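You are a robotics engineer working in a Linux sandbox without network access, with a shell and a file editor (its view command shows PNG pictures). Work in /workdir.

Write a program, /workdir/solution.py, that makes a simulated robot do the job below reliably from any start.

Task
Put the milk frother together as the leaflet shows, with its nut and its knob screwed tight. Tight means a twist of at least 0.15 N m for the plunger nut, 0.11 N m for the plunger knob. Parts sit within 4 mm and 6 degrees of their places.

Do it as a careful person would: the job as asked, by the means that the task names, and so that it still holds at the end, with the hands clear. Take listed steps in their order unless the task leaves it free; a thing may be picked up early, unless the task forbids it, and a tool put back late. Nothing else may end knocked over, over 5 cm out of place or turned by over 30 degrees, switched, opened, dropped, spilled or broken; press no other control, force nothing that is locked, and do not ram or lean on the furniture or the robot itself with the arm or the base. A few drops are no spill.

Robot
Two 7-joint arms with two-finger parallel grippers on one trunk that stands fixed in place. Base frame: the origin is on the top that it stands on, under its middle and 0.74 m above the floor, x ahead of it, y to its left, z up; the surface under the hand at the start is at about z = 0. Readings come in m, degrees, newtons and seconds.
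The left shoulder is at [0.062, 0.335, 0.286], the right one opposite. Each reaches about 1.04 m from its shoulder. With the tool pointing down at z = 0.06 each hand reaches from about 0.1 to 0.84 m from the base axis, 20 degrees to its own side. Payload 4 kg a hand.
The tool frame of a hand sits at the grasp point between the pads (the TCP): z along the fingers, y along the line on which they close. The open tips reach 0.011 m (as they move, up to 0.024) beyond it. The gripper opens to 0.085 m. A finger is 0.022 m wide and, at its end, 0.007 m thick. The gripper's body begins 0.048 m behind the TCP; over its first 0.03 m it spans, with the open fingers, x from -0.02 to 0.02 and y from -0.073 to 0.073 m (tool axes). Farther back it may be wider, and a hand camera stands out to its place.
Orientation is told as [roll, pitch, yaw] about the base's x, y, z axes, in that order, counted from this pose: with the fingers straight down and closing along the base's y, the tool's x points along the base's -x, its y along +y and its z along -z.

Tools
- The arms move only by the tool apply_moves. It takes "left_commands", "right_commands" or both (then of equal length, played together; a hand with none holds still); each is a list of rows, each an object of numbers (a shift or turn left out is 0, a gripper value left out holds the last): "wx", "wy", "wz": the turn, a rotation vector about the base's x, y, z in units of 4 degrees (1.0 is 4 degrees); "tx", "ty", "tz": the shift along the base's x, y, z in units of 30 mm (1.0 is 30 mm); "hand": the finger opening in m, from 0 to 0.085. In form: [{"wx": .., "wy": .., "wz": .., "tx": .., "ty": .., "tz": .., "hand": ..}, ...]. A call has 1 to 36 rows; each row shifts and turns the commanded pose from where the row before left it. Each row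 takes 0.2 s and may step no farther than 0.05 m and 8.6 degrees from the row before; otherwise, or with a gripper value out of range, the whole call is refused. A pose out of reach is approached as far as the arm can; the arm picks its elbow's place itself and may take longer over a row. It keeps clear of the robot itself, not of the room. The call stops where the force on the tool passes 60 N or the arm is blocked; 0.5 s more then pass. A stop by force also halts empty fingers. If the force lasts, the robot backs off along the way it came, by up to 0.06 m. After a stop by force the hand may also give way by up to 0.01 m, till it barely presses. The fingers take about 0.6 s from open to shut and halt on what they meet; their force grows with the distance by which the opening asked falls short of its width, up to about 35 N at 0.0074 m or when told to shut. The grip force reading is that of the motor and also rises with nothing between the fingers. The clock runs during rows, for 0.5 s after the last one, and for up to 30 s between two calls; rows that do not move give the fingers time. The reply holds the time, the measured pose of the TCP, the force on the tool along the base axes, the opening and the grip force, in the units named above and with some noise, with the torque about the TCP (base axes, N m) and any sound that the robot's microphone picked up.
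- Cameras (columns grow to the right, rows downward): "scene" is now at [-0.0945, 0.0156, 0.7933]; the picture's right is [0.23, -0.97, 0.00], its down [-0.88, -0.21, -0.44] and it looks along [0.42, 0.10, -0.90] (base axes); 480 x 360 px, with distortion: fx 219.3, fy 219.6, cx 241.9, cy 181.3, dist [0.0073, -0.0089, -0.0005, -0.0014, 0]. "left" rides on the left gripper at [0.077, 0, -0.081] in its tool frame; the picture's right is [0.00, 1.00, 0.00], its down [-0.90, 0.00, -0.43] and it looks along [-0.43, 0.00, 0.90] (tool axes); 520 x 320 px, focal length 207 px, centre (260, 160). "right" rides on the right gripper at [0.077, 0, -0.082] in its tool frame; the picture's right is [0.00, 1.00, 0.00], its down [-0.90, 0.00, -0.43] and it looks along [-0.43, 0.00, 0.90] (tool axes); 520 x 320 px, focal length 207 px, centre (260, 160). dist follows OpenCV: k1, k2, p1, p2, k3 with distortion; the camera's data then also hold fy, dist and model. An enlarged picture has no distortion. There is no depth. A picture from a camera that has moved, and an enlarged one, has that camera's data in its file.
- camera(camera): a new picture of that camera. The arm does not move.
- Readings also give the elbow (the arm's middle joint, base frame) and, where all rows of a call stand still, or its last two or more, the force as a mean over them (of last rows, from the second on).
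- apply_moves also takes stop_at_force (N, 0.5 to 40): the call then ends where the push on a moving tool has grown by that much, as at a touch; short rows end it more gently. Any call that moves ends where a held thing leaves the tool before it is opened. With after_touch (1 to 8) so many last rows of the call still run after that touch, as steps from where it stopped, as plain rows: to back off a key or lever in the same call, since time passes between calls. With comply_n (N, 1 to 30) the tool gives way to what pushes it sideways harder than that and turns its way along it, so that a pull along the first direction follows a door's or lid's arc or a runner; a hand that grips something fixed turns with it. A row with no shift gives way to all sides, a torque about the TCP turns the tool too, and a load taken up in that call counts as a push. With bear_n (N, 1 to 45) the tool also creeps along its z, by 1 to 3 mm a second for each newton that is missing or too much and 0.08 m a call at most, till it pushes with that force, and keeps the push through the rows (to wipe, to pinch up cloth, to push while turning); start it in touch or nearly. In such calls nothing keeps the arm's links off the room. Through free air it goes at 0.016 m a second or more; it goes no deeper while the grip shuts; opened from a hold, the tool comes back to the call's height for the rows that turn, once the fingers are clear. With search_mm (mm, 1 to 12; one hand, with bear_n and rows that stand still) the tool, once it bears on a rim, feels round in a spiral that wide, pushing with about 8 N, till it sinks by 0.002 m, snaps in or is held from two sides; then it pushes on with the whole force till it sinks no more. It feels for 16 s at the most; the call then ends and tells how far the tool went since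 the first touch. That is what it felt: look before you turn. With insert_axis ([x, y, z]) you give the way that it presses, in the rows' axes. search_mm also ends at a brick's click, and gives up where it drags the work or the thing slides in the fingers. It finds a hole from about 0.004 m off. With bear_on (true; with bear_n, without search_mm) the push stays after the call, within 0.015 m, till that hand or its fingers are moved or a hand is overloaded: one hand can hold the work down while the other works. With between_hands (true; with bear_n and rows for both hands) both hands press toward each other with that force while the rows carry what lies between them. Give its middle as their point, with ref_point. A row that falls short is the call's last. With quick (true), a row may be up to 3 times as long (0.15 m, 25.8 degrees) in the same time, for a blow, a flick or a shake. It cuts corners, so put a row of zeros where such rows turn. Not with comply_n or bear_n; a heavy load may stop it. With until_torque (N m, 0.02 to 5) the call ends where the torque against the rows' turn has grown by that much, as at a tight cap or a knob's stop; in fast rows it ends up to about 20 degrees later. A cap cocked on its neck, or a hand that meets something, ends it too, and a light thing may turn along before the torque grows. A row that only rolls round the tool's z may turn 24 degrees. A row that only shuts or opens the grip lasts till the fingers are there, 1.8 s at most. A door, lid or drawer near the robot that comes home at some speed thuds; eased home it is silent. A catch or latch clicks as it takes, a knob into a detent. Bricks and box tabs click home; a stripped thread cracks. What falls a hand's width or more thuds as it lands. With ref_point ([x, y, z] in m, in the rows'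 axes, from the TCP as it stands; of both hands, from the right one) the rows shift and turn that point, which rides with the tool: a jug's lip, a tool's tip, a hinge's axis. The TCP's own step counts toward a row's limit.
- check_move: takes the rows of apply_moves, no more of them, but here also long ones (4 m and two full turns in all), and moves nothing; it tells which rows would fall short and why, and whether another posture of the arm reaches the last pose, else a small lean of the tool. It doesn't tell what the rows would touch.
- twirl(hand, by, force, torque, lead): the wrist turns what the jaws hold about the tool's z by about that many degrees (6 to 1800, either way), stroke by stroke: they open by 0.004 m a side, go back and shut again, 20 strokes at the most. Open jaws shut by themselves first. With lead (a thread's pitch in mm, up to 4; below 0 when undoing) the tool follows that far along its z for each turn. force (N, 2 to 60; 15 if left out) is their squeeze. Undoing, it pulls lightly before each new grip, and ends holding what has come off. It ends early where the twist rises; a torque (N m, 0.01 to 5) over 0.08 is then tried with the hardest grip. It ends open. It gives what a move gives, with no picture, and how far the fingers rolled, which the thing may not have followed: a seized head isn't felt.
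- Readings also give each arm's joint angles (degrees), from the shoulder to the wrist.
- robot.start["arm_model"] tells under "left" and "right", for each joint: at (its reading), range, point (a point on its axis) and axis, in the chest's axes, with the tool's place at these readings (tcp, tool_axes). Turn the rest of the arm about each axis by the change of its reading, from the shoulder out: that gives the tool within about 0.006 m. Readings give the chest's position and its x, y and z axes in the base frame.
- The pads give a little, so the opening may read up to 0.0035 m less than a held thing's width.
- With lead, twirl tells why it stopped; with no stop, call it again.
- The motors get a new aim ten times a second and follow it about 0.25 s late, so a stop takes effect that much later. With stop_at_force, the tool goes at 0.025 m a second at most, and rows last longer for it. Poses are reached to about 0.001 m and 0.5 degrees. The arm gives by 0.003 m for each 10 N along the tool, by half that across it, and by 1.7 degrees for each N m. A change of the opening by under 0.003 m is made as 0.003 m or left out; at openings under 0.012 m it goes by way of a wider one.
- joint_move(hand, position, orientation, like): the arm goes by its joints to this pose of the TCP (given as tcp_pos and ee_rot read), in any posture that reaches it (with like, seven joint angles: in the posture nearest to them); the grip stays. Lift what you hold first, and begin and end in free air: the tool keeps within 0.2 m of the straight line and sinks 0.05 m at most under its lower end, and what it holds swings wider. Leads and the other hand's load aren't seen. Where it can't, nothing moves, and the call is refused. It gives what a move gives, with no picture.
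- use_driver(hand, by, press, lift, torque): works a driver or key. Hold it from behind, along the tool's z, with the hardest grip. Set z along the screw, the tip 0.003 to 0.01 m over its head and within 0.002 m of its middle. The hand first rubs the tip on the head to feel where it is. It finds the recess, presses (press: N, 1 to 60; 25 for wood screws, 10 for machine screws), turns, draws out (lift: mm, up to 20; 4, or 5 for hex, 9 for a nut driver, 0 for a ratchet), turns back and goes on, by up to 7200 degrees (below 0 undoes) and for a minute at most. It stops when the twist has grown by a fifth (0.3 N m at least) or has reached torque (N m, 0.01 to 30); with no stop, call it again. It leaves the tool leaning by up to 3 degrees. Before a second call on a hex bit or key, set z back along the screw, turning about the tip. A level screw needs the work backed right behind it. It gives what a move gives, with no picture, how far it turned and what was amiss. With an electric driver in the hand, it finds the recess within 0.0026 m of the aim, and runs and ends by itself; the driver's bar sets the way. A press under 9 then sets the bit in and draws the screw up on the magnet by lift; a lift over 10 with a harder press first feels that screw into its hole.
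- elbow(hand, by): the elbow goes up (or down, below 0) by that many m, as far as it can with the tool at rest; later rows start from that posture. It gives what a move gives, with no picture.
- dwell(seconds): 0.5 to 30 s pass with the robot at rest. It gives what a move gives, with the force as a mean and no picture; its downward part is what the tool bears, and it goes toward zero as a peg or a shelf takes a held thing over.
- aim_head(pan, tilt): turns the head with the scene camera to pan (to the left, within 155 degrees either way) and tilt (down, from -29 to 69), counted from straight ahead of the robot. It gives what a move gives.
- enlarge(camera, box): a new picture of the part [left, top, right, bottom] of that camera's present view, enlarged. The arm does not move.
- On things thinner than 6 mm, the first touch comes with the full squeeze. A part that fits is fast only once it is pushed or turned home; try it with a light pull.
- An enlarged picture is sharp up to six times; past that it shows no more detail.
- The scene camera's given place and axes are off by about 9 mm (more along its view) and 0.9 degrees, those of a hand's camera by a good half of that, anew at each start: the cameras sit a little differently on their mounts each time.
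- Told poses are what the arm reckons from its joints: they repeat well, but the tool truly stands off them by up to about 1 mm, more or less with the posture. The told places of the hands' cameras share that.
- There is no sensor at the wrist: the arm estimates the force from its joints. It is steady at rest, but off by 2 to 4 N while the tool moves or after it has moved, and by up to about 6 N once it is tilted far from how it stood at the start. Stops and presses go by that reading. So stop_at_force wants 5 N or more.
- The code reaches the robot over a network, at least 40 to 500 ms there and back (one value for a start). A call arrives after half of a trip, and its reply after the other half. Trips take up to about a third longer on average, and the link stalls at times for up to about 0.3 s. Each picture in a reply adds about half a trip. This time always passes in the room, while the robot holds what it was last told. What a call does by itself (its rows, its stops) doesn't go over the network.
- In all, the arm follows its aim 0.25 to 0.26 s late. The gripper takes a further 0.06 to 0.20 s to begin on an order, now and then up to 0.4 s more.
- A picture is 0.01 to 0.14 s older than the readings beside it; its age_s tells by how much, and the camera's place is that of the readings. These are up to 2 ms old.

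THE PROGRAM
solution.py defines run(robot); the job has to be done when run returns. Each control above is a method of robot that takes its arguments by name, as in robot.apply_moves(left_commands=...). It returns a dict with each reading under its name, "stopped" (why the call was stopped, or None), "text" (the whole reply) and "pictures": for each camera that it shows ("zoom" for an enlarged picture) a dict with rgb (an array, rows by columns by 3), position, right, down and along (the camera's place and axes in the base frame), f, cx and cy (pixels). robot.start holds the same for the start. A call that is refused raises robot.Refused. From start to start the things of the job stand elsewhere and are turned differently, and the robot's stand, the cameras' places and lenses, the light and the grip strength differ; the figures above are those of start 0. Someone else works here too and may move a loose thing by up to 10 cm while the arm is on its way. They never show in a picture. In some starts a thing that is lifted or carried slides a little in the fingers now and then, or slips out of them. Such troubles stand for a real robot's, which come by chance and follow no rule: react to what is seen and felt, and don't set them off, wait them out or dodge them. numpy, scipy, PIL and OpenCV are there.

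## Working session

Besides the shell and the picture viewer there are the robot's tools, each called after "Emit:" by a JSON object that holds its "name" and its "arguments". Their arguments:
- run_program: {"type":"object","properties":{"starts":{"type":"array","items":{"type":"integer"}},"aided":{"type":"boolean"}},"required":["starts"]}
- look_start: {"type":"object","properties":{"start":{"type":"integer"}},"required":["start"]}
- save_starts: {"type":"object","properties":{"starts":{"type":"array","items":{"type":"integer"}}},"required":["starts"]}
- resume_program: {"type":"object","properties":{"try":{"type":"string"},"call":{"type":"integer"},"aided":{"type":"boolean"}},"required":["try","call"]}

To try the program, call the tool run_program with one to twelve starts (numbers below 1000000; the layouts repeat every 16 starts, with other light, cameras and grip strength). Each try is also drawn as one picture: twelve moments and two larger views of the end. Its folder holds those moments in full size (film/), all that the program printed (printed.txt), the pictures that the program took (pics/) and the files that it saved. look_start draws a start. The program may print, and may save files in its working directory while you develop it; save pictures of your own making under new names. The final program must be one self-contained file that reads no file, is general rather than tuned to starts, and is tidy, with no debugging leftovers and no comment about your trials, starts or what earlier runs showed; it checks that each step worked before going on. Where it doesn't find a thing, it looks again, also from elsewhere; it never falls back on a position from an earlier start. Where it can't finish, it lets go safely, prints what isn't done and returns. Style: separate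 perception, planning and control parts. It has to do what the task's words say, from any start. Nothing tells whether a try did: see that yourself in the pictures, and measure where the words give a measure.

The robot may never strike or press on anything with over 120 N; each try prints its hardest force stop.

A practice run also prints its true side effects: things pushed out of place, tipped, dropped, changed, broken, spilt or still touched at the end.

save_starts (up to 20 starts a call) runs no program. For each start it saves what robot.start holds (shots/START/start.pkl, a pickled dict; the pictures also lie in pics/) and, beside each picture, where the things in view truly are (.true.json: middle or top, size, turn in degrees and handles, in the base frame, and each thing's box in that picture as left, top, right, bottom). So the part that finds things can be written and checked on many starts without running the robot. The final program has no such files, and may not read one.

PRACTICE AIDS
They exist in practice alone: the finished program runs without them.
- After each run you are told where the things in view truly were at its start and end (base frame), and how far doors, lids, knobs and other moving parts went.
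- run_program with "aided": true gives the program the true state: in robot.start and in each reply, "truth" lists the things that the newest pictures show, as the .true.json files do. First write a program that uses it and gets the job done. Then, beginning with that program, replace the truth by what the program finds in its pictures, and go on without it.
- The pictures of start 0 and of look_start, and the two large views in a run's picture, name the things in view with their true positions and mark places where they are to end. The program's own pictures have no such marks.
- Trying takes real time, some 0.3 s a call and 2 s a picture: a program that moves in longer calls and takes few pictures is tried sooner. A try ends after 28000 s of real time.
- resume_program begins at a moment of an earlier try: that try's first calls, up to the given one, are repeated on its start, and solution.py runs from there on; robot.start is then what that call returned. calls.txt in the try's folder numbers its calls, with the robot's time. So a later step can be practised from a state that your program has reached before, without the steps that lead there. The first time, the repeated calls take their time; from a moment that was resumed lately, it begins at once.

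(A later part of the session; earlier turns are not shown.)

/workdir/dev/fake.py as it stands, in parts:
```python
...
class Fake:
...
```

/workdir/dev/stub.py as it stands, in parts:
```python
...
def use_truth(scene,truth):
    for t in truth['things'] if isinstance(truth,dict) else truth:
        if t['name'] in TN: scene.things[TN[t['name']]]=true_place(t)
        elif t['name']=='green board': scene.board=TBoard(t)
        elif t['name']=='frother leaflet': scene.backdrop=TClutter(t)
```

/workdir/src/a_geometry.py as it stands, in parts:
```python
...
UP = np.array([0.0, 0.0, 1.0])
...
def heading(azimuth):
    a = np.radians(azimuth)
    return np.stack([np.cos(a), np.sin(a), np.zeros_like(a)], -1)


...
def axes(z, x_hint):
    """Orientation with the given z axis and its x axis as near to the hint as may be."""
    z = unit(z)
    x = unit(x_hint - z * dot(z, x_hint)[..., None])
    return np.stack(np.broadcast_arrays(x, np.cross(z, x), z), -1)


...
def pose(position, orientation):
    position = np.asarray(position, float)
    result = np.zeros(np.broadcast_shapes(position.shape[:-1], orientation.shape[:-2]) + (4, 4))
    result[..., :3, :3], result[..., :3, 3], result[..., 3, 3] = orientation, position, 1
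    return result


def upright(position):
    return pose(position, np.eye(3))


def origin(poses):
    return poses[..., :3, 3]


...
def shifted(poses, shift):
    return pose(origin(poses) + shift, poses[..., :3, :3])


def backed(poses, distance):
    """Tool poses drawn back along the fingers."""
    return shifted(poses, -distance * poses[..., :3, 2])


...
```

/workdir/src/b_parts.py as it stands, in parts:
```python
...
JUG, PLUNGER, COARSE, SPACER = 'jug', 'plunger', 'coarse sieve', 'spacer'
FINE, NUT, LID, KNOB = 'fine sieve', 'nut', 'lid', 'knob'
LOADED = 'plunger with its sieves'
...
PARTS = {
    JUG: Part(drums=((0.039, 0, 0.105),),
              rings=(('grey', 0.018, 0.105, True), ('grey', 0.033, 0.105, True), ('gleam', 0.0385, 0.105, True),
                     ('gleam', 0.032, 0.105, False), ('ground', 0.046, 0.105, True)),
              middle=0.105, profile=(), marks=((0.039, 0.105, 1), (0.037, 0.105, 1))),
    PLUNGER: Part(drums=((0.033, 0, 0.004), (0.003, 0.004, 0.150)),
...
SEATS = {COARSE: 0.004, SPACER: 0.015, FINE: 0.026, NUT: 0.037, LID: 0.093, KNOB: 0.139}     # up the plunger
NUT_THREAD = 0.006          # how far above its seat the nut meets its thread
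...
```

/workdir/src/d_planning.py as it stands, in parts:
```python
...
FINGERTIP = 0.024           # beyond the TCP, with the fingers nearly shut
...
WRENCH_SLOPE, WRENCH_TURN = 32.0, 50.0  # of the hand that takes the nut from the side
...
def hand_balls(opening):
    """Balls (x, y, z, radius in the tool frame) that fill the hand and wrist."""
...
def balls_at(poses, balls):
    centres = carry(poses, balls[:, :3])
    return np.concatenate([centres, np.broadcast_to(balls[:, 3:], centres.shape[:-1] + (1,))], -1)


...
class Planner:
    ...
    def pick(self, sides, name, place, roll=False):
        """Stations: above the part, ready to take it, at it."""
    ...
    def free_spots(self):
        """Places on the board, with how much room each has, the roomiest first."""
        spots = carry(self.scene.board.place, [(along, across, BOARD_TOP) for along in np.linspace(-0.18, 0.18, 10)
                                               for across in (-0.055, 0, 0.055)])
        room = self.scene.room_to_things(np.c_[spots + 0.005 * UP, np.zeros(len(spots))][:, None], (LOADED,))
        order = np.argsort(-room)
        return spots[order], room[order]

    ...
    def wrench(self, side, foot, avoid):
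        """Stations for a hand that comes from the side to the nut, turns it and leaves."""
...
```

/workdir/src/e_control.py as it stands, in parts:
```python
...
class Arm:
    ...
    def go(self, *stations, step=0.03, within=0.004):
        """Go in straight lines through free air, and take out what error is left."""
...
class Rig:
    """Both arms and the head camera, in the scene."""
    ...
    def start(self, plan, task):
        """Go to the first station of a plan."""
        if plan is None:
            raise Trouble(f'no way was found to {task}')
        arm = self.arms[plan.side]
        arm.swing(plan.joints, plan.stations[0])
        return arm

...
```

```bash
cd /workdir && cat src/g_job.py; cat dev/plan_test.py dev/fake.py dev/ld.py dev/build.sh
```

```text
# ======================================================================================
# The job
# ======================================================================================

WRIST_END = 162.0           # strokes of the wrist go from minus this to plus this
PITCH = 0.001               # of both threads
NUT_PRESS = 23.0            # on the wheel, so that it holds about 0.22 N m before it slips round
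KNOB_PRESS = 20.0


class Job:
    def __init__(self, robot):
        self.rig = Rig(robot)
        self.scene, self.planner, self.lookout = self.rig.scene, self.rig.planner, Lookout(self.rig)
        self.arm = self.held = self.grasp = None       # the arm, the part free in its hand, its pose there

    def steps(self):
        """What is to be done, in the leaflet's order."""
        yield 'find the parts', self.find_parts
        yield 'put the plunger into the jug', lambda: self.into_jug(PLUNGER)
        for name in (COARSE, SPACER, FINE, NUT):
            yield f'put the {name} on the rod', lambda name=name: self.onto_rod(name)
        yield 'screw the nut tight', self.screw_nut
        yield 'put the plunger back into the jug', lambda: self.into_jug(LOADED)
        yield 'put the lid on', lambda: self.onto_rod(LID)
        yield 'put the knob on the rod', self.start_knob
        yield 'screw the knob tight', self.screw_knob

    def find_parts(self):
        for arm in self.rig.arms.values():
            arm.go(shifted(arm.pose, (0.38 - origin(arm.pose)[2]) * UP))
        self.lookout.survey()
        jug = origin(self.lookout.whereabouts(JUG))
        for side in self.rig.arms:
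            if side not in self.lookout.sides:
                self.lookout.calibrate(side)
        self.lookout.correct_survey(jug)

    # ---------------------------------------------------------------- Taking and putting down

    def approach(self, name):
        """Bring a hand to where it is ready to take a loose part; return it with its plan."""
        for _ in range(8):
            place = self.lookout.whereabouts(name)
            plan = self.planner.pick(self.lookout.sides, name, place)
            if plan is None:
                arm = self.lookout.visit(origin(place), TRAVEL_HEIGHT)
                if arm is None:
                    self.lookout.doubt(name)
                elif name in self.scene.things:
                    self.lookout.inspect(arm, name)
                continue
            arm = self.rig.begin(plan, f'reach the {name}')
            arm.grip(PARTS[name].width + FINGER_ROOM)
            self.lookout.glance(arm.camera, origin(place), 0.3)
            if name not in self.scene.things or length(origin(self.scene.things[name]) - origin(place)) > 0.025:
                continue
            arm.go(plan.stations[1])
            if self.lookout.inspect(arm, name):
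                plan = self.planner.pick(self.lookout.sides, name, self.scene.things[name])
                if (plan is not None and plan.side == arm.side and np.abs(plan.joints - arm.joints)[[2, 4, 6]].max() < 45
                        and length(turn_between(arm.pose, plan.stations[1])) < 32
                        and length(origin(arm.pose) - origin(plan.stations[1])) < 0.05):
                    return arm, plan
            arm.go(raised(arm.pose))
        raise Trouble(f'no way was found to take the {name}')

    def take(self, arm, name, place, stations):
        """Shut the hand on a part and lift it."""
        above, ready, tool = stations
        arm.settle(ready, backed(tool, 0.015))
        if arm.touch(tool, 0.003):
            if length(origin(arm.pose) - origin(tool)) > 0.003:
                raise Trouble(f'the hand met something on its way to the {name}')
            arm.go(backed(arm.pose, 0.001))
        arm.grip(SHUT)
        if not arm.holds(name):
            raise Trouble(f'the hand missed the {name}')
        self.arm, self.held, self.grasp = arm, name, np.linalg.inv(arm.pose) @ place
        self.lookout.forget(name)
        arm.go(ready, above, step=0.015)
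        self.check_grasp()

    def check_grasp(self):
        self.grasp = self.lookout.see_grasp(self.arm, self.held, self.grasp)
        if PARTS[self.held].reversible and self.grasp[2, 2] > 0:
            middle = carry(self.grasp, [PARTS[self.held].middle * UP])[0]
            self.grasp = turned(self.grasp, 180 * self.grasp[:3, 0], middle)

    def well_held(self):
        return angle(self.grasp[:3, 2], -UP) <= PARTS[self.held].lean

    def pick(self, name):
        """Take a loose part; one that does not lie well in the hand is stood upright and taken anew."""
        for _ in range(5):
            arm, plan = self.approach(name)
            self.take(arm, name, self.scene.things[name], plan.stations)
            if self.well_held():
                return arm
            self.set_down()
        raise Trouble(f'the {name} could not be taken straight')

    def set_down(self, spots=None):
        """Stand the held part on the board."""
        arm, name = self.arm, self.held
        spots = self.planner.free_spots()[0][:12:2] if spots is None else spots
        plan = self.planner.set_down(arm.side, name, self.grasp, spots)
        self.rig.begin(plan, f'put the {name} down')
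        tool = plan.stations[1]
        arm.go(shifted(tool, 0.012 * UP), step=0.015)
        arm.touch(shifted(tool, -0.004 * UP))
        self.lookout.know(name, tool @ self.grasp)
        self.held = None
        arm.withdraw()

    def release(self):
        self.held = None
        self.arm.grip(self.arm.opening + 0.012)

    # ---------------------------------------------------------------- Fitting

    def carry_to_jug(self):
        """Carry the held part to where the camera sees the jug; return that pose."""
        for _ in range(4):
            self.rig.begin(self.planner.fitting(self.arm.side, self.held, self.grasp), f'fit the {self.held}')
            if self.held == KNOB:
                tip = origin(self.scene.things[PLUNGER]) + ROD_LENGTH * UP
                self.arm.wind_to(-WRIST_END)
                self.arm.go(aimed(self.arm.pose, tip, ROD_IN_VIEW))
            if self.lookout.see_jug(self.arm):
                return self.arm.pose
        raise Trouble('the jug does not stay in its place')

    def tool_for(self, foot):
        """The tool pose, turned as little as may be, that has the held part upright at that place."""
        self.check_grasp()
        if not self.well_held():
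            raise Trouble(f'the {self.held} has swung in the fingers')
        return pose(foot, axes(UP, (self.arm.pose @ self.grasp)[:3, 0])) @ np.linalg.inv(self.grasp)

    def into_jug(self, name):
        arm = self.pick(name)
        self.carry_to_jug()
        floor = origin(self.scene.things[JUG]) + JUG_FLOOR * UP
        tool = self.tool_for(floor)
        arm.settle(shifted(tool, (RIM_HEIGHT + 0.03) * UP), shifted(tool, (RIM_HEIGHT + 0.005) * UP))
        if not arm.touch(shifted(tool, 0.008 * UP), 0.005):
            arm.touch(shifted(tool, -0.006 * UP))
        if origin(arm.pose)[2] > origin(tool)[2] + 0.006 or not arm.holds(name):
            arm.go(raised(arm.pose, name))
            raise Trouble(f'the {name} did not go down into the jug')
        self.release()
        self.scene.things[PLUNGER] = upright(floor)
        arm.go(raised(arm.pose), aimed(tool, floor + ROD_LENGTH * UP, ROD_IN_VIEW))
        self.lookout.see_rod_in_jug(arm)

    def start_on_rod(self):
        """Set the held part's bore over the rod's tip; return the pose from which the rod was seen."""
        arm = self.arm
        outlook = self.carry_to_jug()
        for nudge in [0 * UP, 0 * UP] + [0.0012 * heading(bearing) for bearing in (0, 180, 90, 270)]:
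            tip = self.lookout.see_rod_in_jug(arm) + ROD_LENGTH * UP
            tool = self.tool_for(tip + nudge)
            arm.settle(shifted(tool, 0.02 * UP), shifted(tool, 0.003 * UP))
            arm.touch(shifted(tool, -0.009 * UP))
            if origin(arm.pose)[2] < origin(tool)[2] - 0.003:
                return outlook
            arm.go(shifted(tool, 0.02 * UP), outlook)
        raise Trouble(f'the {self.held} does not go onto the rod')

    def onto_rod(self, name):
        """Take a part down the rod as far as the hand can go, and let it slide to its seat."""
        arm = self.pick(name)
        outlook = self.start_on_rod()
        start = arm.pose
        if name == LID:
            seat = origin(self.scene.things[JUG]) + (JUG_FLOOR + SEATS[LID]) * UP
            tool = shifted(start, seat - origin(start @ self.grasp))
            if not arm.touch(shifted(tool, 0.012 * UP), 0.005):
                arm.touch(shifted(tool, -0.003 * UP))
        else:
            fingertips = carry(start, [FINGERTIP * UP])[0]
            arm.touch(shifted(start, (BOARD_TOP + RIM_HEIGHT - 0.012 - fingertips[2]) * UP), 0.005)
        self.release()
        arm.go(shifted(start, 0.03 * UP), outlook)
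        height = SEATS[name] + NUT_THREAD * (name == NUT)
        seen = self.lookout.see_on_rod(arm, name, self.lookout.see_rod_in_jug(arm), height)
        if seen is None or abs(seen - height) > 0.004:
            self.lookout.leads[name] = []
            raise Trouble(f'the {name} is not in its place on the rod')
        self.lookout.lid_on = name == LID

    # ---------------------------------------------------------------- The nut

    def out_of_jug(self):
        for _ in range(4):
            plan = self.planner.pick(self.lookout.sides, LOADED, self.scene.things[PLUNGER], roll=True)
            arm = self.rig.begin(plan, 'reach the rod')
            arm.grip(PARTS[LOADED].width + FINGER_ROOM)
            if self.lookout.see_jug(arm):
                before = origin(self.scene.things[PLUNGER])
                foot = self.lookout.see_rod_in_jug(arm)
                self.take(arm, LOADED, upright(foot), shifted(plan.stations, foot - before))
                del self.scene.things[PLUNGER]
                return
        raise Trouble('the jug does not stay in its place')

    def hands_to_plunger(self):
        """Stand the plunger where both hands get at it; return the hand above it and the other hand's plan."""
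        for _ in range(4):
            out = LOADED in self.lookout.leads
            pair = self.planner.two_hands(origin(self.lookout.whereabouts(LOADED))) if out else None
            if pair is None:
                spot = self.planner.workplace()
                self.pick(LOADED) if out else self.out_of_jug()
                self.set_down(spot[None])
                continue
            top, before = self.rig.begin(pair[0], 'reach the rod'), origin(self.scene.things[LOADED])
            self.lookout.glance(top.camera, before, 0.3)
            if LOADED in self.scene.things and self.lookout.inspect(top, LOADED):
                foot = origin(self.scene.things[LOADED])
                if length(foot - before) < 0.01:
                    wrench = self.planner.wrench(pair[1].side, foot, top.balls())
                    return top, wrench
        raise Trouble('the plunger could not be stood where both hands get at it')

    def screw_nut(self):
        """One hand holds the nut while the other turns the rod up through it; then the nut is turned tight."""
        top, wrench = self.hands_to_plunger()
        side = self.rig.start(wrench, 'reach the nut')
        _, ready, at_nut = wrench.stations[:3]
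        foot = origin(self.scene.things[LOADED])
        side.grip(PARTS[NUT].width + FINGER_ROOM)
        side.go(ready)
        nut = self.lookout.see_from_side(side, NUT, foot + (SEATS[NUT] + NUT_THREAD / 2) * UP, 0.004, 0.004)
        side.settle(shifted(at_nut, nut - foot - (SEATS[NUT] + NUT_THREAD) * UP))
        side.grip(SHUT)
        if not side.holds(NUT):
            raise Trouble('the hand missed the nut')
        self.run_nut_down(top, side, foot)
        self.turn_nut_tight(top, side, foot)
        top.withdraw()
        side.go(ready, wrench.stations[0])

    def run_nut_down(self, top, side, foot):
        top.grip(0.016)
        top.wind_to(WRIST_END)
        foot = self.lookout.see_rod(top, foot)
        tool = pose(foot + (ROD_LENGTH - 0.004) * UP, axes(-UP, top.pose[:3, 0]))
        top.settle(backed(tool, 0.04), tool)
        sieve, idle = foot + SEATS[FINE] * UP, 0
        for _ in range(14):
            top.grip(SHUT)
            top.spin(2 * WRIST_END, PITCH * 2 * WRIST_END / 360)
            top.grip(0.016)
            before, sieve = sieve, self.lookout.see_from_side(side, FINE, sieve, 0.002, 0.002)
            idle = idle + 1 if sieve[2] - before[2] < PITCH / 3 else 0
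            if idle and self.lookout.nut_gap(side, sieve) < 0.0015:
                if idle == 2:
                    return
            top.wind_to(WRIST_END)
        raise Trouble('the nut does not run down its thread')

    def turn_nut_tight(self, top, side, foot):
        """The rod is pressed down so that the wheel holds on the board, up to a safe twist."""
        top.go(backed(top.pose, 0.045))
        top.grip(SHUT)
        side.touch(shifted(side.pose, -(NUT_THREAD + 0.002) * UP), 0.001)
        side.grip(PARTS[NUT].width + 0.01)
        foot = self.lookout.see_rod(top, foot)
        top.settle(shifted(pose(foot, top.pose[:3, :3]), (ROD_LENGTH + FINGERTIP + 0.002) * UP))
        start = side.pose
        with top.pressing(NUT_PRESS, top.upthrust()):
            for _ in range(2):
                side.grip(SHUT)
                arc = turned(side.pose, np.linspace(0, -WRENCH_TURN, 13)[:, None] * UP, foot)
                side.move(rows_along(arc))
                side.grip(PARTS[NUT].width + 0.01)
                side.go(*arc[::-3], start)

    # ---------------------------------------------------------------- The knob

    def start_knob(self):
        self.pick(KNOB)
        self.start_on_rod()
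        self.held = None

    def screw_knob(self):
        arm = self.arm
        foot = origin(self.scene.things[PLUNGER])
        knob = origin(arm.pose @ self.grasp)
        seated = 0
        for _ in range(16):
            arm.grip(SHUT)
            arm.spin(arm.joints[6] - WRIST_END, -PITCH * 2 * WRIST_END / 360)
            arm.grip(PARTS[KNOB].width + 0.012)
            views = []
            for wrist in (0, -WRIST_END):
                arm.wind_to(wrist)
                views.append(arm.camera.look(knob + PARTS[KNOB].middle * UP, 0.05))
            before, (knob, score) = knob, standing_place(views, PARTS[KNOB], knob, 0.002, 0.002)
            if score < SURE:
                raise Trouble('the knob is not on the rod')
            seated = seated + 1 if before[2] - knob[2] < PITCH / 3 and knob[2] - foot[2] < SEATS[KNOB] + 0.002 else 0
            if seated == 2:
                break
            arm.settle(pose(knob + (PARTS[KNOB].grip - PARTS[KNOB].reach + FINGERTIP) * UP, axes(-UP, arm.pose[:3, 0])))
        else:
            raise Trouble('the knob does not run down its thread')
        arm.settle(pose(knob + 0.0405 * UP, axes(-UP, arm.pose[:3, 0])))
        unloaded = arm.upthrust()
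        arm.grip(0.015)
        with arm.pressing(KNOB_PRESS, unloaded):
            arm.spin(-45, step=5)
            arm.grip(PARTS[KNOB].width + 0.012)
        arm.withdraw()

    # ---------------------------------------------------------------- Trouble

    def let_go(self):
        """Put down what is held and take both hands up."""
        if self.held is not None:
            name = self.held
            try:
                if not self.arm.holds(name):
                    raise Trouble(f'the {name} has slipped out of the hand')
                self.set_down()
            except Trouble as trouble:
                print(trouble)
                self.held = None
                self.lookout.leads[name] = []
        for arm in sorted(self.rig.arms.values(), key=lambda arm: -origin(arm.pose)[2]):
            try:
                arm.withdraw()
            except Trouble as trouble:
                print(trouble)

    def attempt(self, task, step):
        for _ in range(4):
            try:
                step()
                return True
            except Trouble as trouble:
                print(f'Trying to {task}: {trouble}')
                self.let_go()
        return False


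def run(robot):
    job = Job(robot)
    steps = list(job.steps())
    while steps and job.attempt(*steps[0]):
        del steps[0]
    print('Not done: ' + '; '.join(task for task, _ in steps) if steps else 'The frother is put together.')
exec(open('/workdir/dev/ld.py').read())
sys.path.insert(0,'/workdir/dev'); import fake
for k in sys.argv[1:]:
    F=fake.Fake(k); rig=Rig(F); sc=rig.scene; P=rig.planner; use_truth(sc,F.start['truth']); t=time.time(); out=[]
    try:
        for a in rig.arms.values(): a.go(shifted(a.pose,(.38-origin(a.pose)[2])*UP))
        for s in rig.arms:
            p=P.calibration(s); a=rig.begin(p,'cal'); a.go(*p.stations); out.append('cal %.0f'%p.cost)
        for n in (PLUNGER,COARSE,SPACER,FINE,NUT,LOADED,LID,KNOB):
            if n==LOADED:
                t0=time.time(); spot=P.workplace(); p=P.pick(rig.arms,LOADED,sc.things[PLUNGER],roll=True); a=rig.begin(p,'out'); g=np.linalg.inv(p.stations[-1])@sc.things.pop(PLUNGER)
                p2=P.set_down(a.side,LOADED,g,spot[None]); rig.begin(p2,'down'); sc.things[LOADED]=upright(spot)
                top,w=P.two_hands(spot); T=rig.begin(top,'top'); w=P.wrench(w.side,spot,T.balls()); S=rig.start(w,'side'); S.go(*w.stations[1:]); S.go(w.stations[0])
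                out.append('\n     nut: spot %s out %.0f down %.0f top %s %.0f side %.0f %s cpu %.0f\n    '%((spot-origin(sc.board.place))[:2]@sc.board.place[:2,:2],p.cost,p2.cost,top.side,top.cost,w.cost,w.joints.round(),time.time()-t0))
            if n not in sc.things: out.append(n+' unseen'); continue
            p=P.pick(rig.arms,n,sc.things[n]); a=rig.begin(p,n); g=np.linalg.inv(p.stations[-1])@sc.things.pop(n)
            if n==KNOB:
                q=P.set_down(a.side,n,g@pose(0*UP,rotation([0,70,0])),P.free_spots()[0][:12:2]); out.append('(down %s)'%(q and '%.0f'%q.cost))
            q=P.fitting(a.side,n,g); rig.begin(q,'fit '+n)
            out.append('%s %s %.0f/%.0f%s'%(n[:6],a.side[0],p.cost,q.cost,' lean %.0f'%angle(g[:3,2],-UP) if angle(g[:3,2],-UP)>1 else ''))
            if n in(PLUNGER,LOADED): sc.things[PLUNGER]=upright(origin(sc.things[JUG])+JUG_FLOOR*UP)
    except Trouble as e: out.append('TROUBLE '+str(e))
    print(k,' | '.join(out),'cpu %.0f'%(time.time()-t),'t',round(F.t))
"""kinematic stand-in robot for dry runs: python dev/fake.py START"""
import sys,json,pickle,time,numpy as np,importlib.util
sp=importlib.util.spec_from_file_location('sol','/workdir/solution.py'); S=importlib.util.module_from_spec(sp); sp.loader.exec_module(S)
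class Fake:
    class Refused(Exception): pass
    def __init__(s,k):
        s.start=pickle.load(open(f'/workdir/shots/{k}/start.pkl','rb')); T={}
        for c in('scene','left','right'): T.update({t['name']:t for t in json.load(open(f'/workdir/shots/{k}/pics/000_{c}.true.json'))['things']})
        s.start['truth']=list(T.values()); s.ch={h:S.Chain(s.start,h) for h in('left','right')}; s.q={h:np.array(s.start[h+'_joint angles']) for h in s.ch}; s.t=0; s.o={h:.085 for h in s.ch}
    def rep(s):
        d={'stopped':None,'time':round(s.t,1),'truth':s.start['truth'],'pictures':{'zoom':s.start['pictures']['left']}}
        for h in s.q:
            T=s.ch[h].forward(s.q[h])[0]
            d.update({h+'_tcp_pos':T[:3,3],h+'_ee_rot':S.Rotation.from_matrix(T[:3,:3]@S.TOOL_DOWN).as_euler('xyz',degrees=True),h+'_joint angles':s.q[h].round(1),h+'_opening':s.o[h],h+'_grip_force':0,h+'_wrist_force':[0,0,0],h+'_torque':[0,0,0]})
        return d
    def apply_moves(s,**k):
        for h in s.q:
            if h+'_commands' in k:
                T=s.ch[h].forward(s.q[h])[0]; n=len(k[h+'_commands'])
                for w in k[h+'_commands']:
                    T=S.pose(T[:3,3]+.03*np.array([w.get(a,0) for a in('tx','ty','tz')]),S.rotation(4.*np.array([w.get(a,0) for a in('wx','wy','wz')]))@T[:3,:3]); s.o[h]=w.get('hand',s.o[h])
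                    s.q[h],ok=s.ch[h].inverse(T,s.q[h],6)
                    if not ok or s.ch[h].slack(s.q[h])<0: print('!!! LIMIT',h,s.q[h].round())
        s.t+=.2*n+.8; return s.rep()
    def joint_move(s,hand,position,orientation,like): s.t+=np.abs(like-s.q[hand]).max()/17+1; s.q[hand]=np.array(like); return s.rep()
    def __getattr__(s,n): return lambda **k:s.rep()
if __name__=='__main__':
    for k in sys.argv[1:]:
        t=time.time(); print('=== start',k); S.run(Fake(k)); print('cpu',time.time()-t)
import glob,pickle,sys,time
exec(''.join(open(f).read() for f in sorted(glob.glob('/workdir/src/[a-g]*.py')))+open('/workdir/dev/stub.py').read())
def recs(pattern='02[14]*'):
    for f in sorted(glob.glob(f'/workdir/runs/{pattern}/rec.pkl')): yield f.split('/')[-2],pickle.load(open(f,'rb'))
def truth_of(r):
    sc=Scene([]); use_truth(sc,list(r['truth'].values())); return sc
def sheet(ims,n,out='/workdir/dev/m.png',sc=1):
    ims=[cv2.resize(i,None,fx=sc,fy=sc,interpolation=cv2.INTER_AREA) if sc!=1 else i for i in ims]
    h=max(i.shape[0] for i in ims); w=max(i.shape[1] for i in ims)
    ims=[np.pad(i,((0,h-i.shape[0]),(0,w-i.shape[1]),(0,0))) for i in ims]
    while len(ims)%n: ims.append(ims[0]*0)
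    cv2.imwrite(out,np.vstack([np.hstack(ims[i:i+n]) for i in range(0,len(ims),n)]))
def bgr(v,text=''):
    im=np.ascontiguousarray(v.rgb[:,:,::-1]).clip(0,255).astype(np.uint8); cv2.putText(im,text,(3,14),0,.45,(0,255,255),1); return im
def dots(im,px,c=(255,0,255),r=1):
    for p in np.reshape(px,(-1,2)):
        if np.abs(p).max()<5000: cv2.circle(im,(int(round(p[0]*16)),int(round(p[1]*16))),int(r*16),c,-1,cv2.LINE_AA,4)
def mounts(name,rec):
    import os
    f=f'/tmp/mount_{name}.pkl'
    if os.path.exists(f): return pickle.load(open(f,'rb'))
    M={}
    for side in('left','right'):
        cal=[r for r in rec if r['tag']=='cal' and r['cam']==side]
        if len(cal)<5: continue
        views=[View(r['picture']) for r in cal]; jug=truth_of(cal[0]).things[JUG]; tp=origin(jug)
        mid=[v.slide(sightings(v,JUG,table_grid(tp,.09))[0][1],.115) for v in views]
        m,c,sh=fit_rim(views,mid,np.repeat([5,.6],3)); M[side]=m
        views=[View(r['picture'],m) for r in cal]
        print(name,side,(origin(m)*1e3).round(1),((c-tp)*1e3).round(1),round(sh,2),[int((handle_bearing(v,c-.105*UP)-np.degrees(np.arctan2(jug[1,0],jug[0,0]))+180)%360-180) for v in [views]])
    pickle.dump(M,open(f,'wb')); return M
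#!/bin/bash
# build solution.py; with "trace" the development trace is appended
cd /workdir; cat src/*.py > solution.py; if [ "$1" = trace ]; then cat dev/trace.py >> solution.py; fi
python -m py_compile solution.py && rm -rf __pycache__; wc -l solution.py
```

```bash
cd /workdir && cat src/c1_find.py src/c2_fit.py src/c3_jug.py src/c4_places.py
```

```text
# ======================================================================================
# Perception
# ======================================================================================

# Colours, as the logarithms of red over green and of blue over green.
HUES = {'grey': (0.04, -0.01), 'green': (-0.19, -0.20), 'wood': (0.25, -0.33),
        'red': (0.62, -0.03), 'yellow': (0.28, -0.85), 'blue': (-0.25, 0.36)}
CELL = 0.002                # of the maps that show the table from above


def hues(rgb):
    logs = np.log(rgb + 4)
    return logs[..., ::2] - logs[..., 1:2]


def white_balanced(rgb):
    """The picture without its colour cast; most of any picture is grey, green or wood."""
    off = hues(cv2.blur(rgb, (5, 5))[::6, ::6]).reshape(-1, 1, 2) - np.float32(list(HUES.values())[:3])
    red, blue = np.median(off[np.arange(len(off)), length(off).argmin(1)], 0)
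    return rgb * np.exp(np.float32([-red, 0, -blue]))


class View:
    """A picture with its camera."""

    def __init__(self, picture, mount=np.eye(4)):
        self.told = pose(picture['position'], axes(picture['along'], picture['right']))
        self.camera = self.told @ mount
        self.rgb = white_balanced(np.asarray(picture['rgb'], np.float32))
        self.focal, self.centre = picture['f'], np.array([picture['cx'], picture['cy']])
        self.size = np.array(self.rgb.shape[1::-1])
        self.blurs = {}

    @property
    def eye(self):
        return origin(self.camera)

    def project(self, points):
        local = (points - self.eye) @ self.camera[:3, :3]
        return self.centre + self.focal * local[..., :2] / np.maximum(local[..., 2:], 1e-3)

    def shows(self, points):
        pixels = self.project(points)
        return ((pixels > 1) & (pixels < self.size - 2)).all(-1)

    def sample(self, image, points, outside=cv2.BORDER_CONSTANT):
        """The values of an image of this view at points in space."""
        pixels = self.project(points).reshape(-1, 2).astype(np.float32)
        padded = np.resize(pixels, (len(pixels) // 1024 + 1, 1024, 2))
        values = cv2.remap(image, padded, None, cv2.INTER_LINEAR, borderMode=outside)
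        return values.reshape(-1, *image.shape[2:])[:len(pixels)].reshape(points.shape[:-1] + image.shape[2:])

    def blurred(self, width):
        width = max(0.8, round(float(width) * 2) / 2)
        if width not in self.blurs:
            self.blurs[width] = cv2.GaussianBlur(self.rgb, (0, 0), width)
        return self.blurs[width]

    def slide(self, point, height):
        """The point at that height which is seen in the same place."""
        return self.eye + (point - self.eye) * ((height - self.eye[2]) / (point[..., 2] - self.eye[2]))[..., None]

    @cached_property
    def kinds(self):
        """For each kind of surface, how much each pixel looks like it (0 to 1)."""
        logs = np.log(self.blurred(0.8) + 4)
        nearness = -np.sum((hues(self.blurred(0.8))[..., None, :] - np.float32(list(HUES.values()))) ** 2, -1) / 0.02
        shares = np.exp(nearness - nearness.max(-1, keepdims=True))
        kinds = dict(zip(HUES, np.moveaxis(shares / shares.sum(-1, keepdims=True), -1, 0).copy()))
        kinds['ground'] = kinds['green'] + kinds['wood']
        light = logs.max(-1)
        usual = np.average(light, weights=kinds['ground'] + 1e-6)
        kinds['black'] = kinds['grey'] * np.clip((usual - light - 0.05) / 0.3, 0, 1)
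        lines = cv2.morphologyEx(logs.min(-1), cv2.MORPH_TOPHAT, np.ones((9, 9), np.uint8))
        kinds['gleam'] = cv2.dilate(np.clip(lines / 0.25, 0, 1), np.ones((2, 2), np.uint8))
        return {kind: np.float32(image) for kind, image in kinds.items()}


def table_grid(middle, half_width, frame=np.eye(3)):
    steps = np.arange(-half_width, half_width, CELL)
    return middle * FLAT + steps[:, None, None] * frame[:, 0] + steps[None, :, None] * frame[:, 1]


def ring_mean(image, radius):
    size = int(radius / CELL) + 2
    rows, columns = np.mgrid[-size:size + 1, -size:size + 1]
    ring = np.clip(1 - np.abs(np.hypot(rows, columns) - radius / CELL), 0, None)
    return cv2.filter2D(image, -1, np.float32(ring / ring.sum()), borderType=cv2.BORDER_CONSTANT)


def roundness(view, centres, radius):
    """How well the picture shows the outline of a ball at each of these places."""
    sight = np.swapaxes(axes(centres - view.eye, view.camera[:3, 0]), -1, -2)
    outward, along = (heading(np.arange(start, start + 360, 18)) @ sight for start in (0, 90))
    outline, contrasts = centres[..., None, :] + radius * outward, []
    for way in (outward, along):
        before, after = (view.sample(view.blurred(0.8), outline + step * way, cv2.BORDER_REPLICATE)
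                         for step in (-0.0013, 0.0013))
        contrasts.append(length(after - before) / (before.mean(-1) + 20))
    across, along = contrasts
    return np.mean((across - along) / (across + along + 0.05), -1)


def sightings(view, name, grid):
    """Where on the table a part may be, as (score, the middle of the part), best first."""
    part, scores = PARTS[name], np.ones(grid.shape[:2], np.float32)
    for kind, radius, height, wanted in part.rings:
        seen = view.sample(view.kinds[kind], grid + (height + BOARD_TOP / 2) * UP)
        share = np.clip(ring_mean(seen, radius), 0, 1)
        scores *= share if wanted else 1 - share
    middles = grid + (part.middle + BOARD_TOP / 2) * UP
    if name == KNOB:
        scores[scores < 0.4] = 0
        scores[scores > 0] *= roundness(view, middles[scores > 0], part.radius)
    smooth = cv2.GaussianBlur(scores, (0, 0), 1.5) if part.reversible else scores
    peaks = np.argwhere((smooth == cv2.dilate(smooth, np.ones((15, 15), np.uint8))) & (scores > 0.03))
    found = [(float(scores[row, column]), middles[row, column]) for row, column in peaks]
    return sorted(found, key=lambda sighting: -sighting[0])[:8]


class Board:
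    """The green board: x along it, y towards the back of the table."""

    def __init__(self, view):
        grid = table_grid(np.array([0.35, 0.0, 0.0]), 0.7) + BOARD_TOP * UP
        green = cv2.morphologyEx(np.uint8(view.sample(view.kinds['green'], grid) > 0.5),
                                 cv2.MORPH_OPEN, np.ones((9, 9), np.uint8))
        count, labels, stats, _ = cv2.connectedComponentsWithStats(cv2.dilate(green, np.ones((21, 21), np.uint8)))
        if count < 2:
            raise Trouble('the board is not in view')
        points = grid[(labels == 1 + stats[1:, cv2.CC_STAT_AREA].argmax()) & (green > 0)] * FLAT
        frames = rotation(np.arange(-180, 0, 0.5)[:, None] * UP)
        low, high = np.percentile(points[::5] @ frames, (0.3, 99.7), axis=1)
        spans = (high - low)[:, :2]
        best = np.argmin(spans.prod(-1) + (spans[:, 0] < spans[:, 1]))
        self.place = pose(frames[best] @ (low + high)[best] / 2, frames[best])
        self.half_size = spans[best] / 2

    def corners(self, margin):
        return carry(self.place, [(*(self.half_size + margin) * signs, 0)
                                  for signs in ((1, 1), (1, -1), (-1, -1), (-1, 1))])


class Backdrop:
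    """Where the free table ends behind the board: at the leaflet's foot, or else at the wall."""

    HALF_WIDTH = 0.6

    def __init__(self, view, board):
        self.place = board.place
        grid = table_grid(origin(board.place), self.HALF_WIDTH, board.place[:3, :3])
        covered = cv2.medianBlur(np.uint8(view.sample(1 - view.kinds['ground'], grid) > 0.5), 25)
        covered = cv2.morphologyEx(covered, cv2.MORPH_OPEN, np.ones((55, 21), np.uint8))
        behind = np.arange(covered.shape[1]) * CELL - self.HALF_WIDTH
        feet = np.where(covered & (behind > board.half_size[1]), behind, self.HALF_WIDTH).min(1)
        self.feet = cv2.erode(feet[None], np.ones((1, 41), np.uint8))[0]

    def depth(self, points):
        """How far points are behind that line."""
        local = (points[..., :3] - origin(self.place)) @ self.place[:3, :2]
        return local[..., 1] - np.interp((local[..., 0] + self.HALF_WIDTH) / CELL,
                                         np.arange(len(self.feet)), self.feet)


def outline(part, places, eye):
    """Points on a part's edges as seen from the eye, the way across each edge, and which are in sight."""
    eyes = carry(np.linalg.inv(places), [eye])
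    corners = np.array(part.profile).reshape(-1, 2)
    sides = unit(np.diff(corners, axis=0)[:, ::-1] * [1, -1])
    faces = np.r_[[(0, -1)], sides, [(0, 1)]]
    circles = [(*corner, below, above) for corner, below, above in zip(corners, faces, faces[1:])]
    circles += [(radius, height, np.array([0, way]), np.array([1, way])) for radius, height, way in part.marks]
    points, tangents, seen = [], [], []
    for index, (radius, height, below, above) in enumerate(circles):
        out = heading(np.linspace(0, 360, 24 if radius < 0.006 else 48, endpoint=False))
        ring = radius * out + height * UP
        first, second = (dot(unit(eyes - ring), face[0] * out + face[1] * UP) for face in (below, above))
        if index >= len(corners):
            visible = first > 0.2
        else:
            convex = below[0] * above[1] - below[1] * above[0] > 0
            crease = (np.minimum(first, second) > 0.15) & (dot(below, above) < 0.72)
            visible = crease | (convex & (first * second < 0))
        points.append(np.broadcast_to(ring, visible.shape + (3,)))
        tangents.append(np.broadcast_to(np.cross(UP, out), visible.shape + (3,)))
        seen.append(visible)

    # Each side also shows two straight edges, where the line of sight grazes it.
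    bearing = np.degrees(np.arctan2(eyes[..., 1], eyes[..., 0]))
    for low, high, side in zip(corners, corners[1:], sides):
        count = int(min(10, 12 * length(high - low) / corners[:, 0].max()))
        if side[0] < 0.3 or count == 0:
            continue
        cosine = (dot(low, side) - side[1] * eyes[..., 2]) / (side[0] * length(eyes[..., :2]) + 1e-9)
        out = heading(bearing + np.repeat([-1, 1], count) * np.degrees(np.arccos(np.clip(cosine, -1, 1))))
        radius, height = np.tile(np.linspace(low, high, count + 2)[1:-1], (2, 1)).T
        points.append(radius[:, None] * out + height[:, None] * UP)
        tangents.append((high - low)[0] * out + (high - low)[1] * UP)
        seen.append(np.broadcast_to((np.abs(cosine) < 1) & (np.abs(unit(eyes)[..., 2]) < 0.97), out.shape[:-1]))
    points = carry(places, np.concatenate(points, -2))
    tangents = np.concatenate(tangents, -2) @ np.swapaxes(places[..., :3, :3], -1, -2)
    return points, unit(np.cross(tangents, points - eye)), np.concatenate(seen, -1)


def edges(view, points, normals, reach):
    """How far along its normal the edge near each point lies, and how clear it is (0 to 1)."""
    pixel = np.median(length(points - view.eye)) / view.focal
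    step = max(reach / 8, 0.7 * pixel)
    count = int(np.ceil(reach / step)) + 2
    offsets = np.arange(-count, count + 1) * step
    lines = view.sample(view.blurred(0.7 * step / pixel),
                        points[..., None, :] + offsets[:, None] * normals[..., None, :], cv2.BORDER_REPLICATE)
    slopes = length(lines[..., 2:, :] - lines[..., :-2, :]) / (lines.mean((-1, -2))[..., None] + 20)
    tops = (slopes[..., 1:-1] >= slopes[..., 2:]) & (slopes[..., 1:-1] >= slopes[..., :-2])
    clearness = tops * slopes[..., 1:-1] / (slopes[..., 1:-1] + 0.1)
    best = np.argmax(clearness * (1 - 0.4 * (offsets[2:-2] / offsets[-3]) ** 2), -1)[..., None]
    before, peak, after = (np.take_along_axis(slopes, best + shift, -1)[..., 0] for shift in range(3))
    fraction = np.clip((after - before) / (2 * (2 * peak - before - after) + 1e-9), -0.5, 0.5)
    return offsets[2:-2][best[..., 0]] + step * fraction, np.take_along_axis(clearness, best, -1)[..., 0], pixel


def robust_solution(rows, misses, weights, scale, prior, wanted):
    """Least squares that heeds misses far beyond the scale little, drawn toward `wanted` by the prior."""
    change = np.zeros(wanted.shape)
    for widen in (4, 2, 1, 1):
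        left = misses - (rows @ change[..., None])[..., 0]
        heeded = np.swapaxes(rows * (weights / (1 + (left / (widen * scale)) ** 2) ** 2)[..., None], -1, -2)
        heeded /= 10 * scale ** 2
        change = np.linalg.solve(heeded @ rows + prior,
                                 heeded @ misses[..., None] + prior @ wanted[..., None])[..., 0]
    return change


def fit(views, part, guesses, play, tilt, reach=0.003, hidden=None):
    """Fit a part's outline to the pictures, from each of the guesses.

    `play` is how far its middle may well be off along x, y and z, `tilt` how far its axis may.
    Returns the places and, for each, how much of the outline the pictures bear out (0 to 1).
    """
    prior = np.diag(np.r_[play, np.full(3, np.radians(tilt))] ** -2.0)
    places = guesses
    for reach in reach * np.array([1, 1, 0.6, 0.4, 0.25, 0.15, 0.1, 0.1]):
        middles = carry(places, [part.middle * UP])
        rows, misses, weights, seens, nearness = [], [], [], [], []
        for view in views:
            points, normals, seen = outline(part, places, view.eye)
            seen = seen & view.shows(points) & (True if hidden is None else ~hidden(points))
            miss, clearness, pixel = edges(view, points, normals, reach)
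            rows.append(np.concatenate([normals, np.cross(points - middles, normals)], -1))
            misses.append(miss), seens.append(seen), weights.append(seen * clearness)
            nearness.append(np.exp(-(miss / max(0.00025, pixel)) ** 2 / 2))
        rows = np.concatenate(rows, -2)
        misses, weights, seens, nearness = (np.concatenate(a, -1) for a in (misses, weights, seens, nearness))
        back = np.concatenate([(carry(guesses, [part.middle * UP]) - middles)[..., 0, :],
                               np.radians(turn_between(places, guesses))], -1)
        change = robust_solution(rows, misses, weights, max(reach / 4, 0.0002), prior, back)
        places = shifted(turned(places, np.degrees(change[..., 3:]), middles[..., 0, :]), change[..., :3])
    return places, np.sum(weights * nearness, -1) / np.maximum(seens.sum(-1), 30)


def lowest(part, axis):
    """The height of a part's lowest point over its origin, with its axis as given."""
    radius, height = np.array(part.profile + ((part.drums[0][0], 0),) * (part.radius > 0.02)).T
    return np.min(axis[..., 2:] * height - length(axis * FLAT)[..., None] * radius, -1)


def ways_to_lie(name, view, middle):
    """The ways in which a part that is seen there may lie, on the table and on the board."""
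    part = PARTS[name]
    turns = np.array([0 * UP] + [tilt * heading(bearing) for tilt in part.tilts for bearing in range(0, 360, 30)])
    frames = np.repeat(rotation(turns), 2, 0)
    axis = frames[..., 2]
    heights = np.tile([0, BOARD_TOP], len(turns)) - lowest(part, axis) + part.middle * axis[:, 2]
    return pose(view.slide(middle, heights) - part.middle * axis, frames)


def rim_points(view, middle):
    """Points on the bright line of the jug's rim, whose middle is seen near that place."""
    points = middle + np.arange(0.032, 0.045, 0.00015)[:, None] * heading(np.arange(0, 360, 3))[:, None]
    colours = cv2.GaussianBlur(view.sample(view.blurred(0.8), points), (13, 1), 2)
    light = 2 * np.log(colours.min(-1) + 4) - np.log(colours.max(-1) + 4)
    ridge = light[:, 8:-8] - np.maximum(light[:, :-16], light[:, 16:])
    return points[np.arange(len(points)), ridge.argmax(1) + 8][ridge.max(1) > 0.05]


def fit_rim(views, middles, mount_play):
    """The camera's mount, the middle of the rim, and the share of the rim that each view bears out."""
    height = middles[0][2]
    sights = [(rim_points(view, middle) - view.eye) @ view.camera[:3, :3] for view, middle in zip(views, middles)]

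    def misses(values):
        for view, sight in zip(views, sights):
            camera = view.camera @ pose(values[:3] / 1000, rotation(values[3:6]))
            rays = sight @ camera[:3, :3].T
            hits = origin(camera) + rays * (height - camera[2, 3]) / rays[:, 2:]
            yield (length(hits[:, :2] - values[6:] / 1000) - RIM_RADIUS) / 0.0002

    values = np.r_[np.zeros(6), 1000 * np.mean(middles, 0)[:2]]
    for loss in ('soft_l1', 'cauchy'):
        values = least_squares(lambda v: np.concatenate([*misses(v), v[:6] / mount_play]), values, loss=loss).x
    shares = [np.sum(np.abs(miss) < 2) / 120 for miss in misses(values)]
    return pose(values[:3] / 1000, rotation(values[3:6])), np.r_[values[6:] / 1000, height], min(shares)


def handle_bearing(views, foot):
    """The direction in which the black handle stands out from a jug with its foot at that place."""
    bearings = np.arange(0, 360, 3)
    points = foot + 0.092 * UP + np.arange(0.046, 0.072, 0.002)[:, None] * heading(bearings)[:, None]
    black = sum(view.sample(view.kinds['black'], points).mean(1) for view in views)
    return bearings[np.argmax(2 * black - np.roll(black, 6) - np.roll(black, -6))]


def lying_place(view, name, middle):
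    """How a part lies that is seen at that place, and how well the picture bears that out."""
    part = PARTS[name]
    for _ in range(2):
        guesses = ways_to_lie(name, view, middle)
        places, scores = fit([view], part, guesses, (0.003, 0.003, 0.002), 12)
        scores = scores - 0.03 * (angle(places[:, :3, 2], UP) > 3) * (name == KNOB)
        place = places[np.argmax(scores)]
        middle = carry(place, [part.middle * UP])[0]
    if part.reversible and place[2, 2] < 0:
        place = turned(place, 180 * place[:3, 0], middle)
    if angle(place[:3, 2], UP) < 2.5:
        ground = BOARD_TOP * (origin(place)[2] > BOARD_TOP / 2)
        if abs(origin(place)[2] - ground) < 0.004:
            place = upright(view.slide(middle, ground + part.middle) - part.middle * UP)
    return place, scores.max()


def behind_fingers(tool, opening, eye):
    """A test of which points the fingers hide from the eye."""
    def hidden(points):
        local = (points - origin(tool)) @ tool[:3, :3]
        way = unit((eye - points) @ tool[:3, :3])
        x, y, z = np.moveaxis(local[..., None, :] + np.arange(0, 0.06, 0.003)[:, None] * way[..., None, :], -1, 0)
        half_width = np.where(z > -0.012, PAD_HALF_WIDTH + 0.0015, 0.022)
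        return ((np.abs(x) < half_width) & (np.abs(y) > opening / 2 - 0.0008) & (z < FINGERTIP + 0.001)).any(-1)
    return hidden


def behind_wall(jug, eye):
    """A test of which points in the jug its wall hides from the eye."""
    def hidden(points):
        share = (jug[2] + RIM_HEIGHT - eye[2]) / (points[..., 2:] - eye[2])
        return (length((eye + share * (points - eye) - jug) * FLAT) > RIM_RADIUS - 0.002) & (share[..., 0] < 1)
    return hidden


def held_place(view, part, place, tool, opening):
    """Where a held part is that may have slid or swung between the pads, and how sure that is."""
    x, y, z = tool[:3, :3].T
    slides = np.array([across * x + along * z for across in (0, -0.004, 0.004) for along in (0, -0.003, 0.004)])
    hidden, found = behind_fingers(tool, opening, view.eye), []
    for swings, tilt, doubt in (([0], 0.2, 0), ([0, -3, 3, -8, 8, -16, 16, -30, 30], 6, 0.04)):
        swung = turned(place, np.outer(swings, y), carry(place, [part.grip * UP])[0])
        guesses = shifted(swung[:, None], slides).reshape(-1, 4, 4)
        places, scores = fit([view], part, guesses, (0.002,) * 3, tilt, 0.0025, hidden)
        found.append((places[np.argmax(scores)], scores.max() - doubt))
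    return max(found, key=lambda result: result[1])


def standing_place(views, part, foot, across, along, hidden=None):
    """Where an upright part is that may be so far from `foot` across and along its axis, and how sure that is."""
    sideways, upward = (np.arange(-spread, spread + 1e-6, 0.002) for spread in (across, along))
    guesses = upright(foot + np.array([(x, y, z) for x in sideways for y in sideways for z in upward]))
    play = np.clip((across, across, along), 0.0001, 0.002)
    places, scores = fit(views, part, guesses, play, 0.3, 0.0015, hidden)
    return origin(places[np.argmax(scores)]), scores.max()
```

```bash
cd /workdir && cat dev/stub.py; cat > /tmp/w1.py <<'EOF'
exec(open('/workdir/dev/ld.py').read())
sys.path.insert(0,'/workdir/dev'); import fake
k=sys.argv[1]
F=fake.Fake(k); rig=Rig(F); sc=rig.scene; P=rig.planner; use_truth(sc,F.start['truth'])
for a in rig.arms.values(): a.go(shifted(a.pose,(.38-origin(a.pose)[2])*UP))
for n in (COARSE,SPACER,FINE,NUT,PLUNGER): sc.things.pop(n,None)
spots,room=P.free_spots()
print(room.round(3))
for spot in spots[:6]:
    for side in rig.arms:
        top=P.pick([side],LOADED,upright(spot),roll=True)
        w=P.wrench(side,spot,np.array([[5,5,5,0.]]))
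        print(spot.round(3),side,top and round(top.cost,1),w and round(w.cost,1))
foot=spots[0]
nut = foot + (SEATS[NUT] + NUT_THREAD + PARTS[NUT].grip + 0.002) * UP
level = axes(heading(0.0) * np.cos(np.radians(WRENCH_SLOPE)) - UP * np.sin(np.radians(WRENCH_SLOPE)), -UP)
t=backed(pose(nut, level), FINGERTIP - 0.007)
print(balls_at(t,hand_balls(.046)).round(3))
EOF
python /tmp/w1.py 4
```

```text
import pickle
np.set_printoptions(precision=4,suppress=True,linewidth=160)
TN={'frother jug':JUG,'plunger':PLUNGER,'coarse sieve':COARSE,'fine sieve':FINE,'sieve spacer':SPACER,'frother lid':LID,'plunger nut':NUT,'plunger knob':KNOB}
class TBoard:
    def __init__(s,t): s.place=pose(np.array(t['centre'])*FLAT,rotation(t['yaw']*UP)); s.half_size=np.array([.23,.105])
    def corners(s,margin): return carry(s.place,[(a*(.23+margin),b*(.105+margin),0) for a in(-1,1) for b in(-1,1)])
class TClutter:
    def __init__(s,t): s.place=pose(np.array(t['centre'])*FLAT,rotation(t['yaw']*UP))
    def depth(s,P):
        l=(P[...,:3]-origin(s.place))@s.place[:3,:2]; return -outside_box(np.abs(l-[0,.2])-[.21,.2965])
def true_place(t):
    n=TN[t['name']]; c=np.array(t['centre'],float)
    if n==JUG: return pose(c-.019*heading(t['yaw']+90.)-.0525*UP,rotation((t['yaw']+90)*UP))
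    return pose(c-PARTS[n].height/2*UP,np.eye(3))
def use_truth(scene,truth):
    for t in truth['things'] if isinstance(truth,dict) else truth:
        if t['name'] in TN: scene.things[TN[t['name']]]=true_place(t)
        elif t['name']=='green board': scene.board=TBoard(t)
        elif t['name']=='frother leaflet': scene.backdrop=TClutter(t)
[ 0.149  0.149  0.14   0.111  0.111  0.1    0.088  0.075  0.074  0.072  0.068  0.06   0.047  0.043  0.042  0.039  0.029  0.022  0.021  0.02   0.02   0.019
  0.014  0.011  0.011  0.01  -0.004 -0.004 -0.004 -0.004]
[0.403 0.314 0.01 ] left 2.3 None
[0.403 0.314 0.01 ] right None None
[0.481 0.236 0.01 ] left 2.3 12.7
[0.481 0.236 0.01 ] right None None
[0.442 0.275 0.01 ] left 2.3 None
[0.442 0.275 0.01 ] right None None
[0.375 0.286 0.01 ] left 2.3 27.8
[0.375 0.286 0.01 ] right None None
[0.453 0.208 0.01 ] left 2.3 7.2
[0.453 0.208 0.01 ] right None None
[0.414 0.247 0.01 ] left 2.3 11.9
[0.414 0.247 0.01 ] right None None
[[0.405 0.286 0.066 0.008]
 [0.405 0.342 0.066 0.008]
 [0.4   0.286 0.059 0.008]
 [0.4   0.342 0.059 0.008]
 [0.387 0.284 0.072 0.012]
 [0.368 0.275 0.084 0.017]
 [0.387 0.344 0.072 0.012]
 [0.368 0.353 0.084 0.017]
 [0.336 0.262 0.104 0.022]
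 [0.336 0.288 0.104 0.022]
 [0.336 0.314 0.104 0.022]
 [0.336 0.34  0.104 0.022]
 [0.336 0.366 0.104 0.022]
 [0.27  0.314 0.054 0.024]
 [0.233 0.289 0.104 0.024]
 [0.233 0.339 0.104 0.024]
 [0.297 0.314 0.128 0.042]
 [0.262 0.314 0.15  0.048]
 [0.228 0.314 0.172 0.048]
 [0.194 0.314 0.193 0.048]
 [0.16  0.314 0.214 0.048]
 [0.126 0.314 0.235 0.048]]
```

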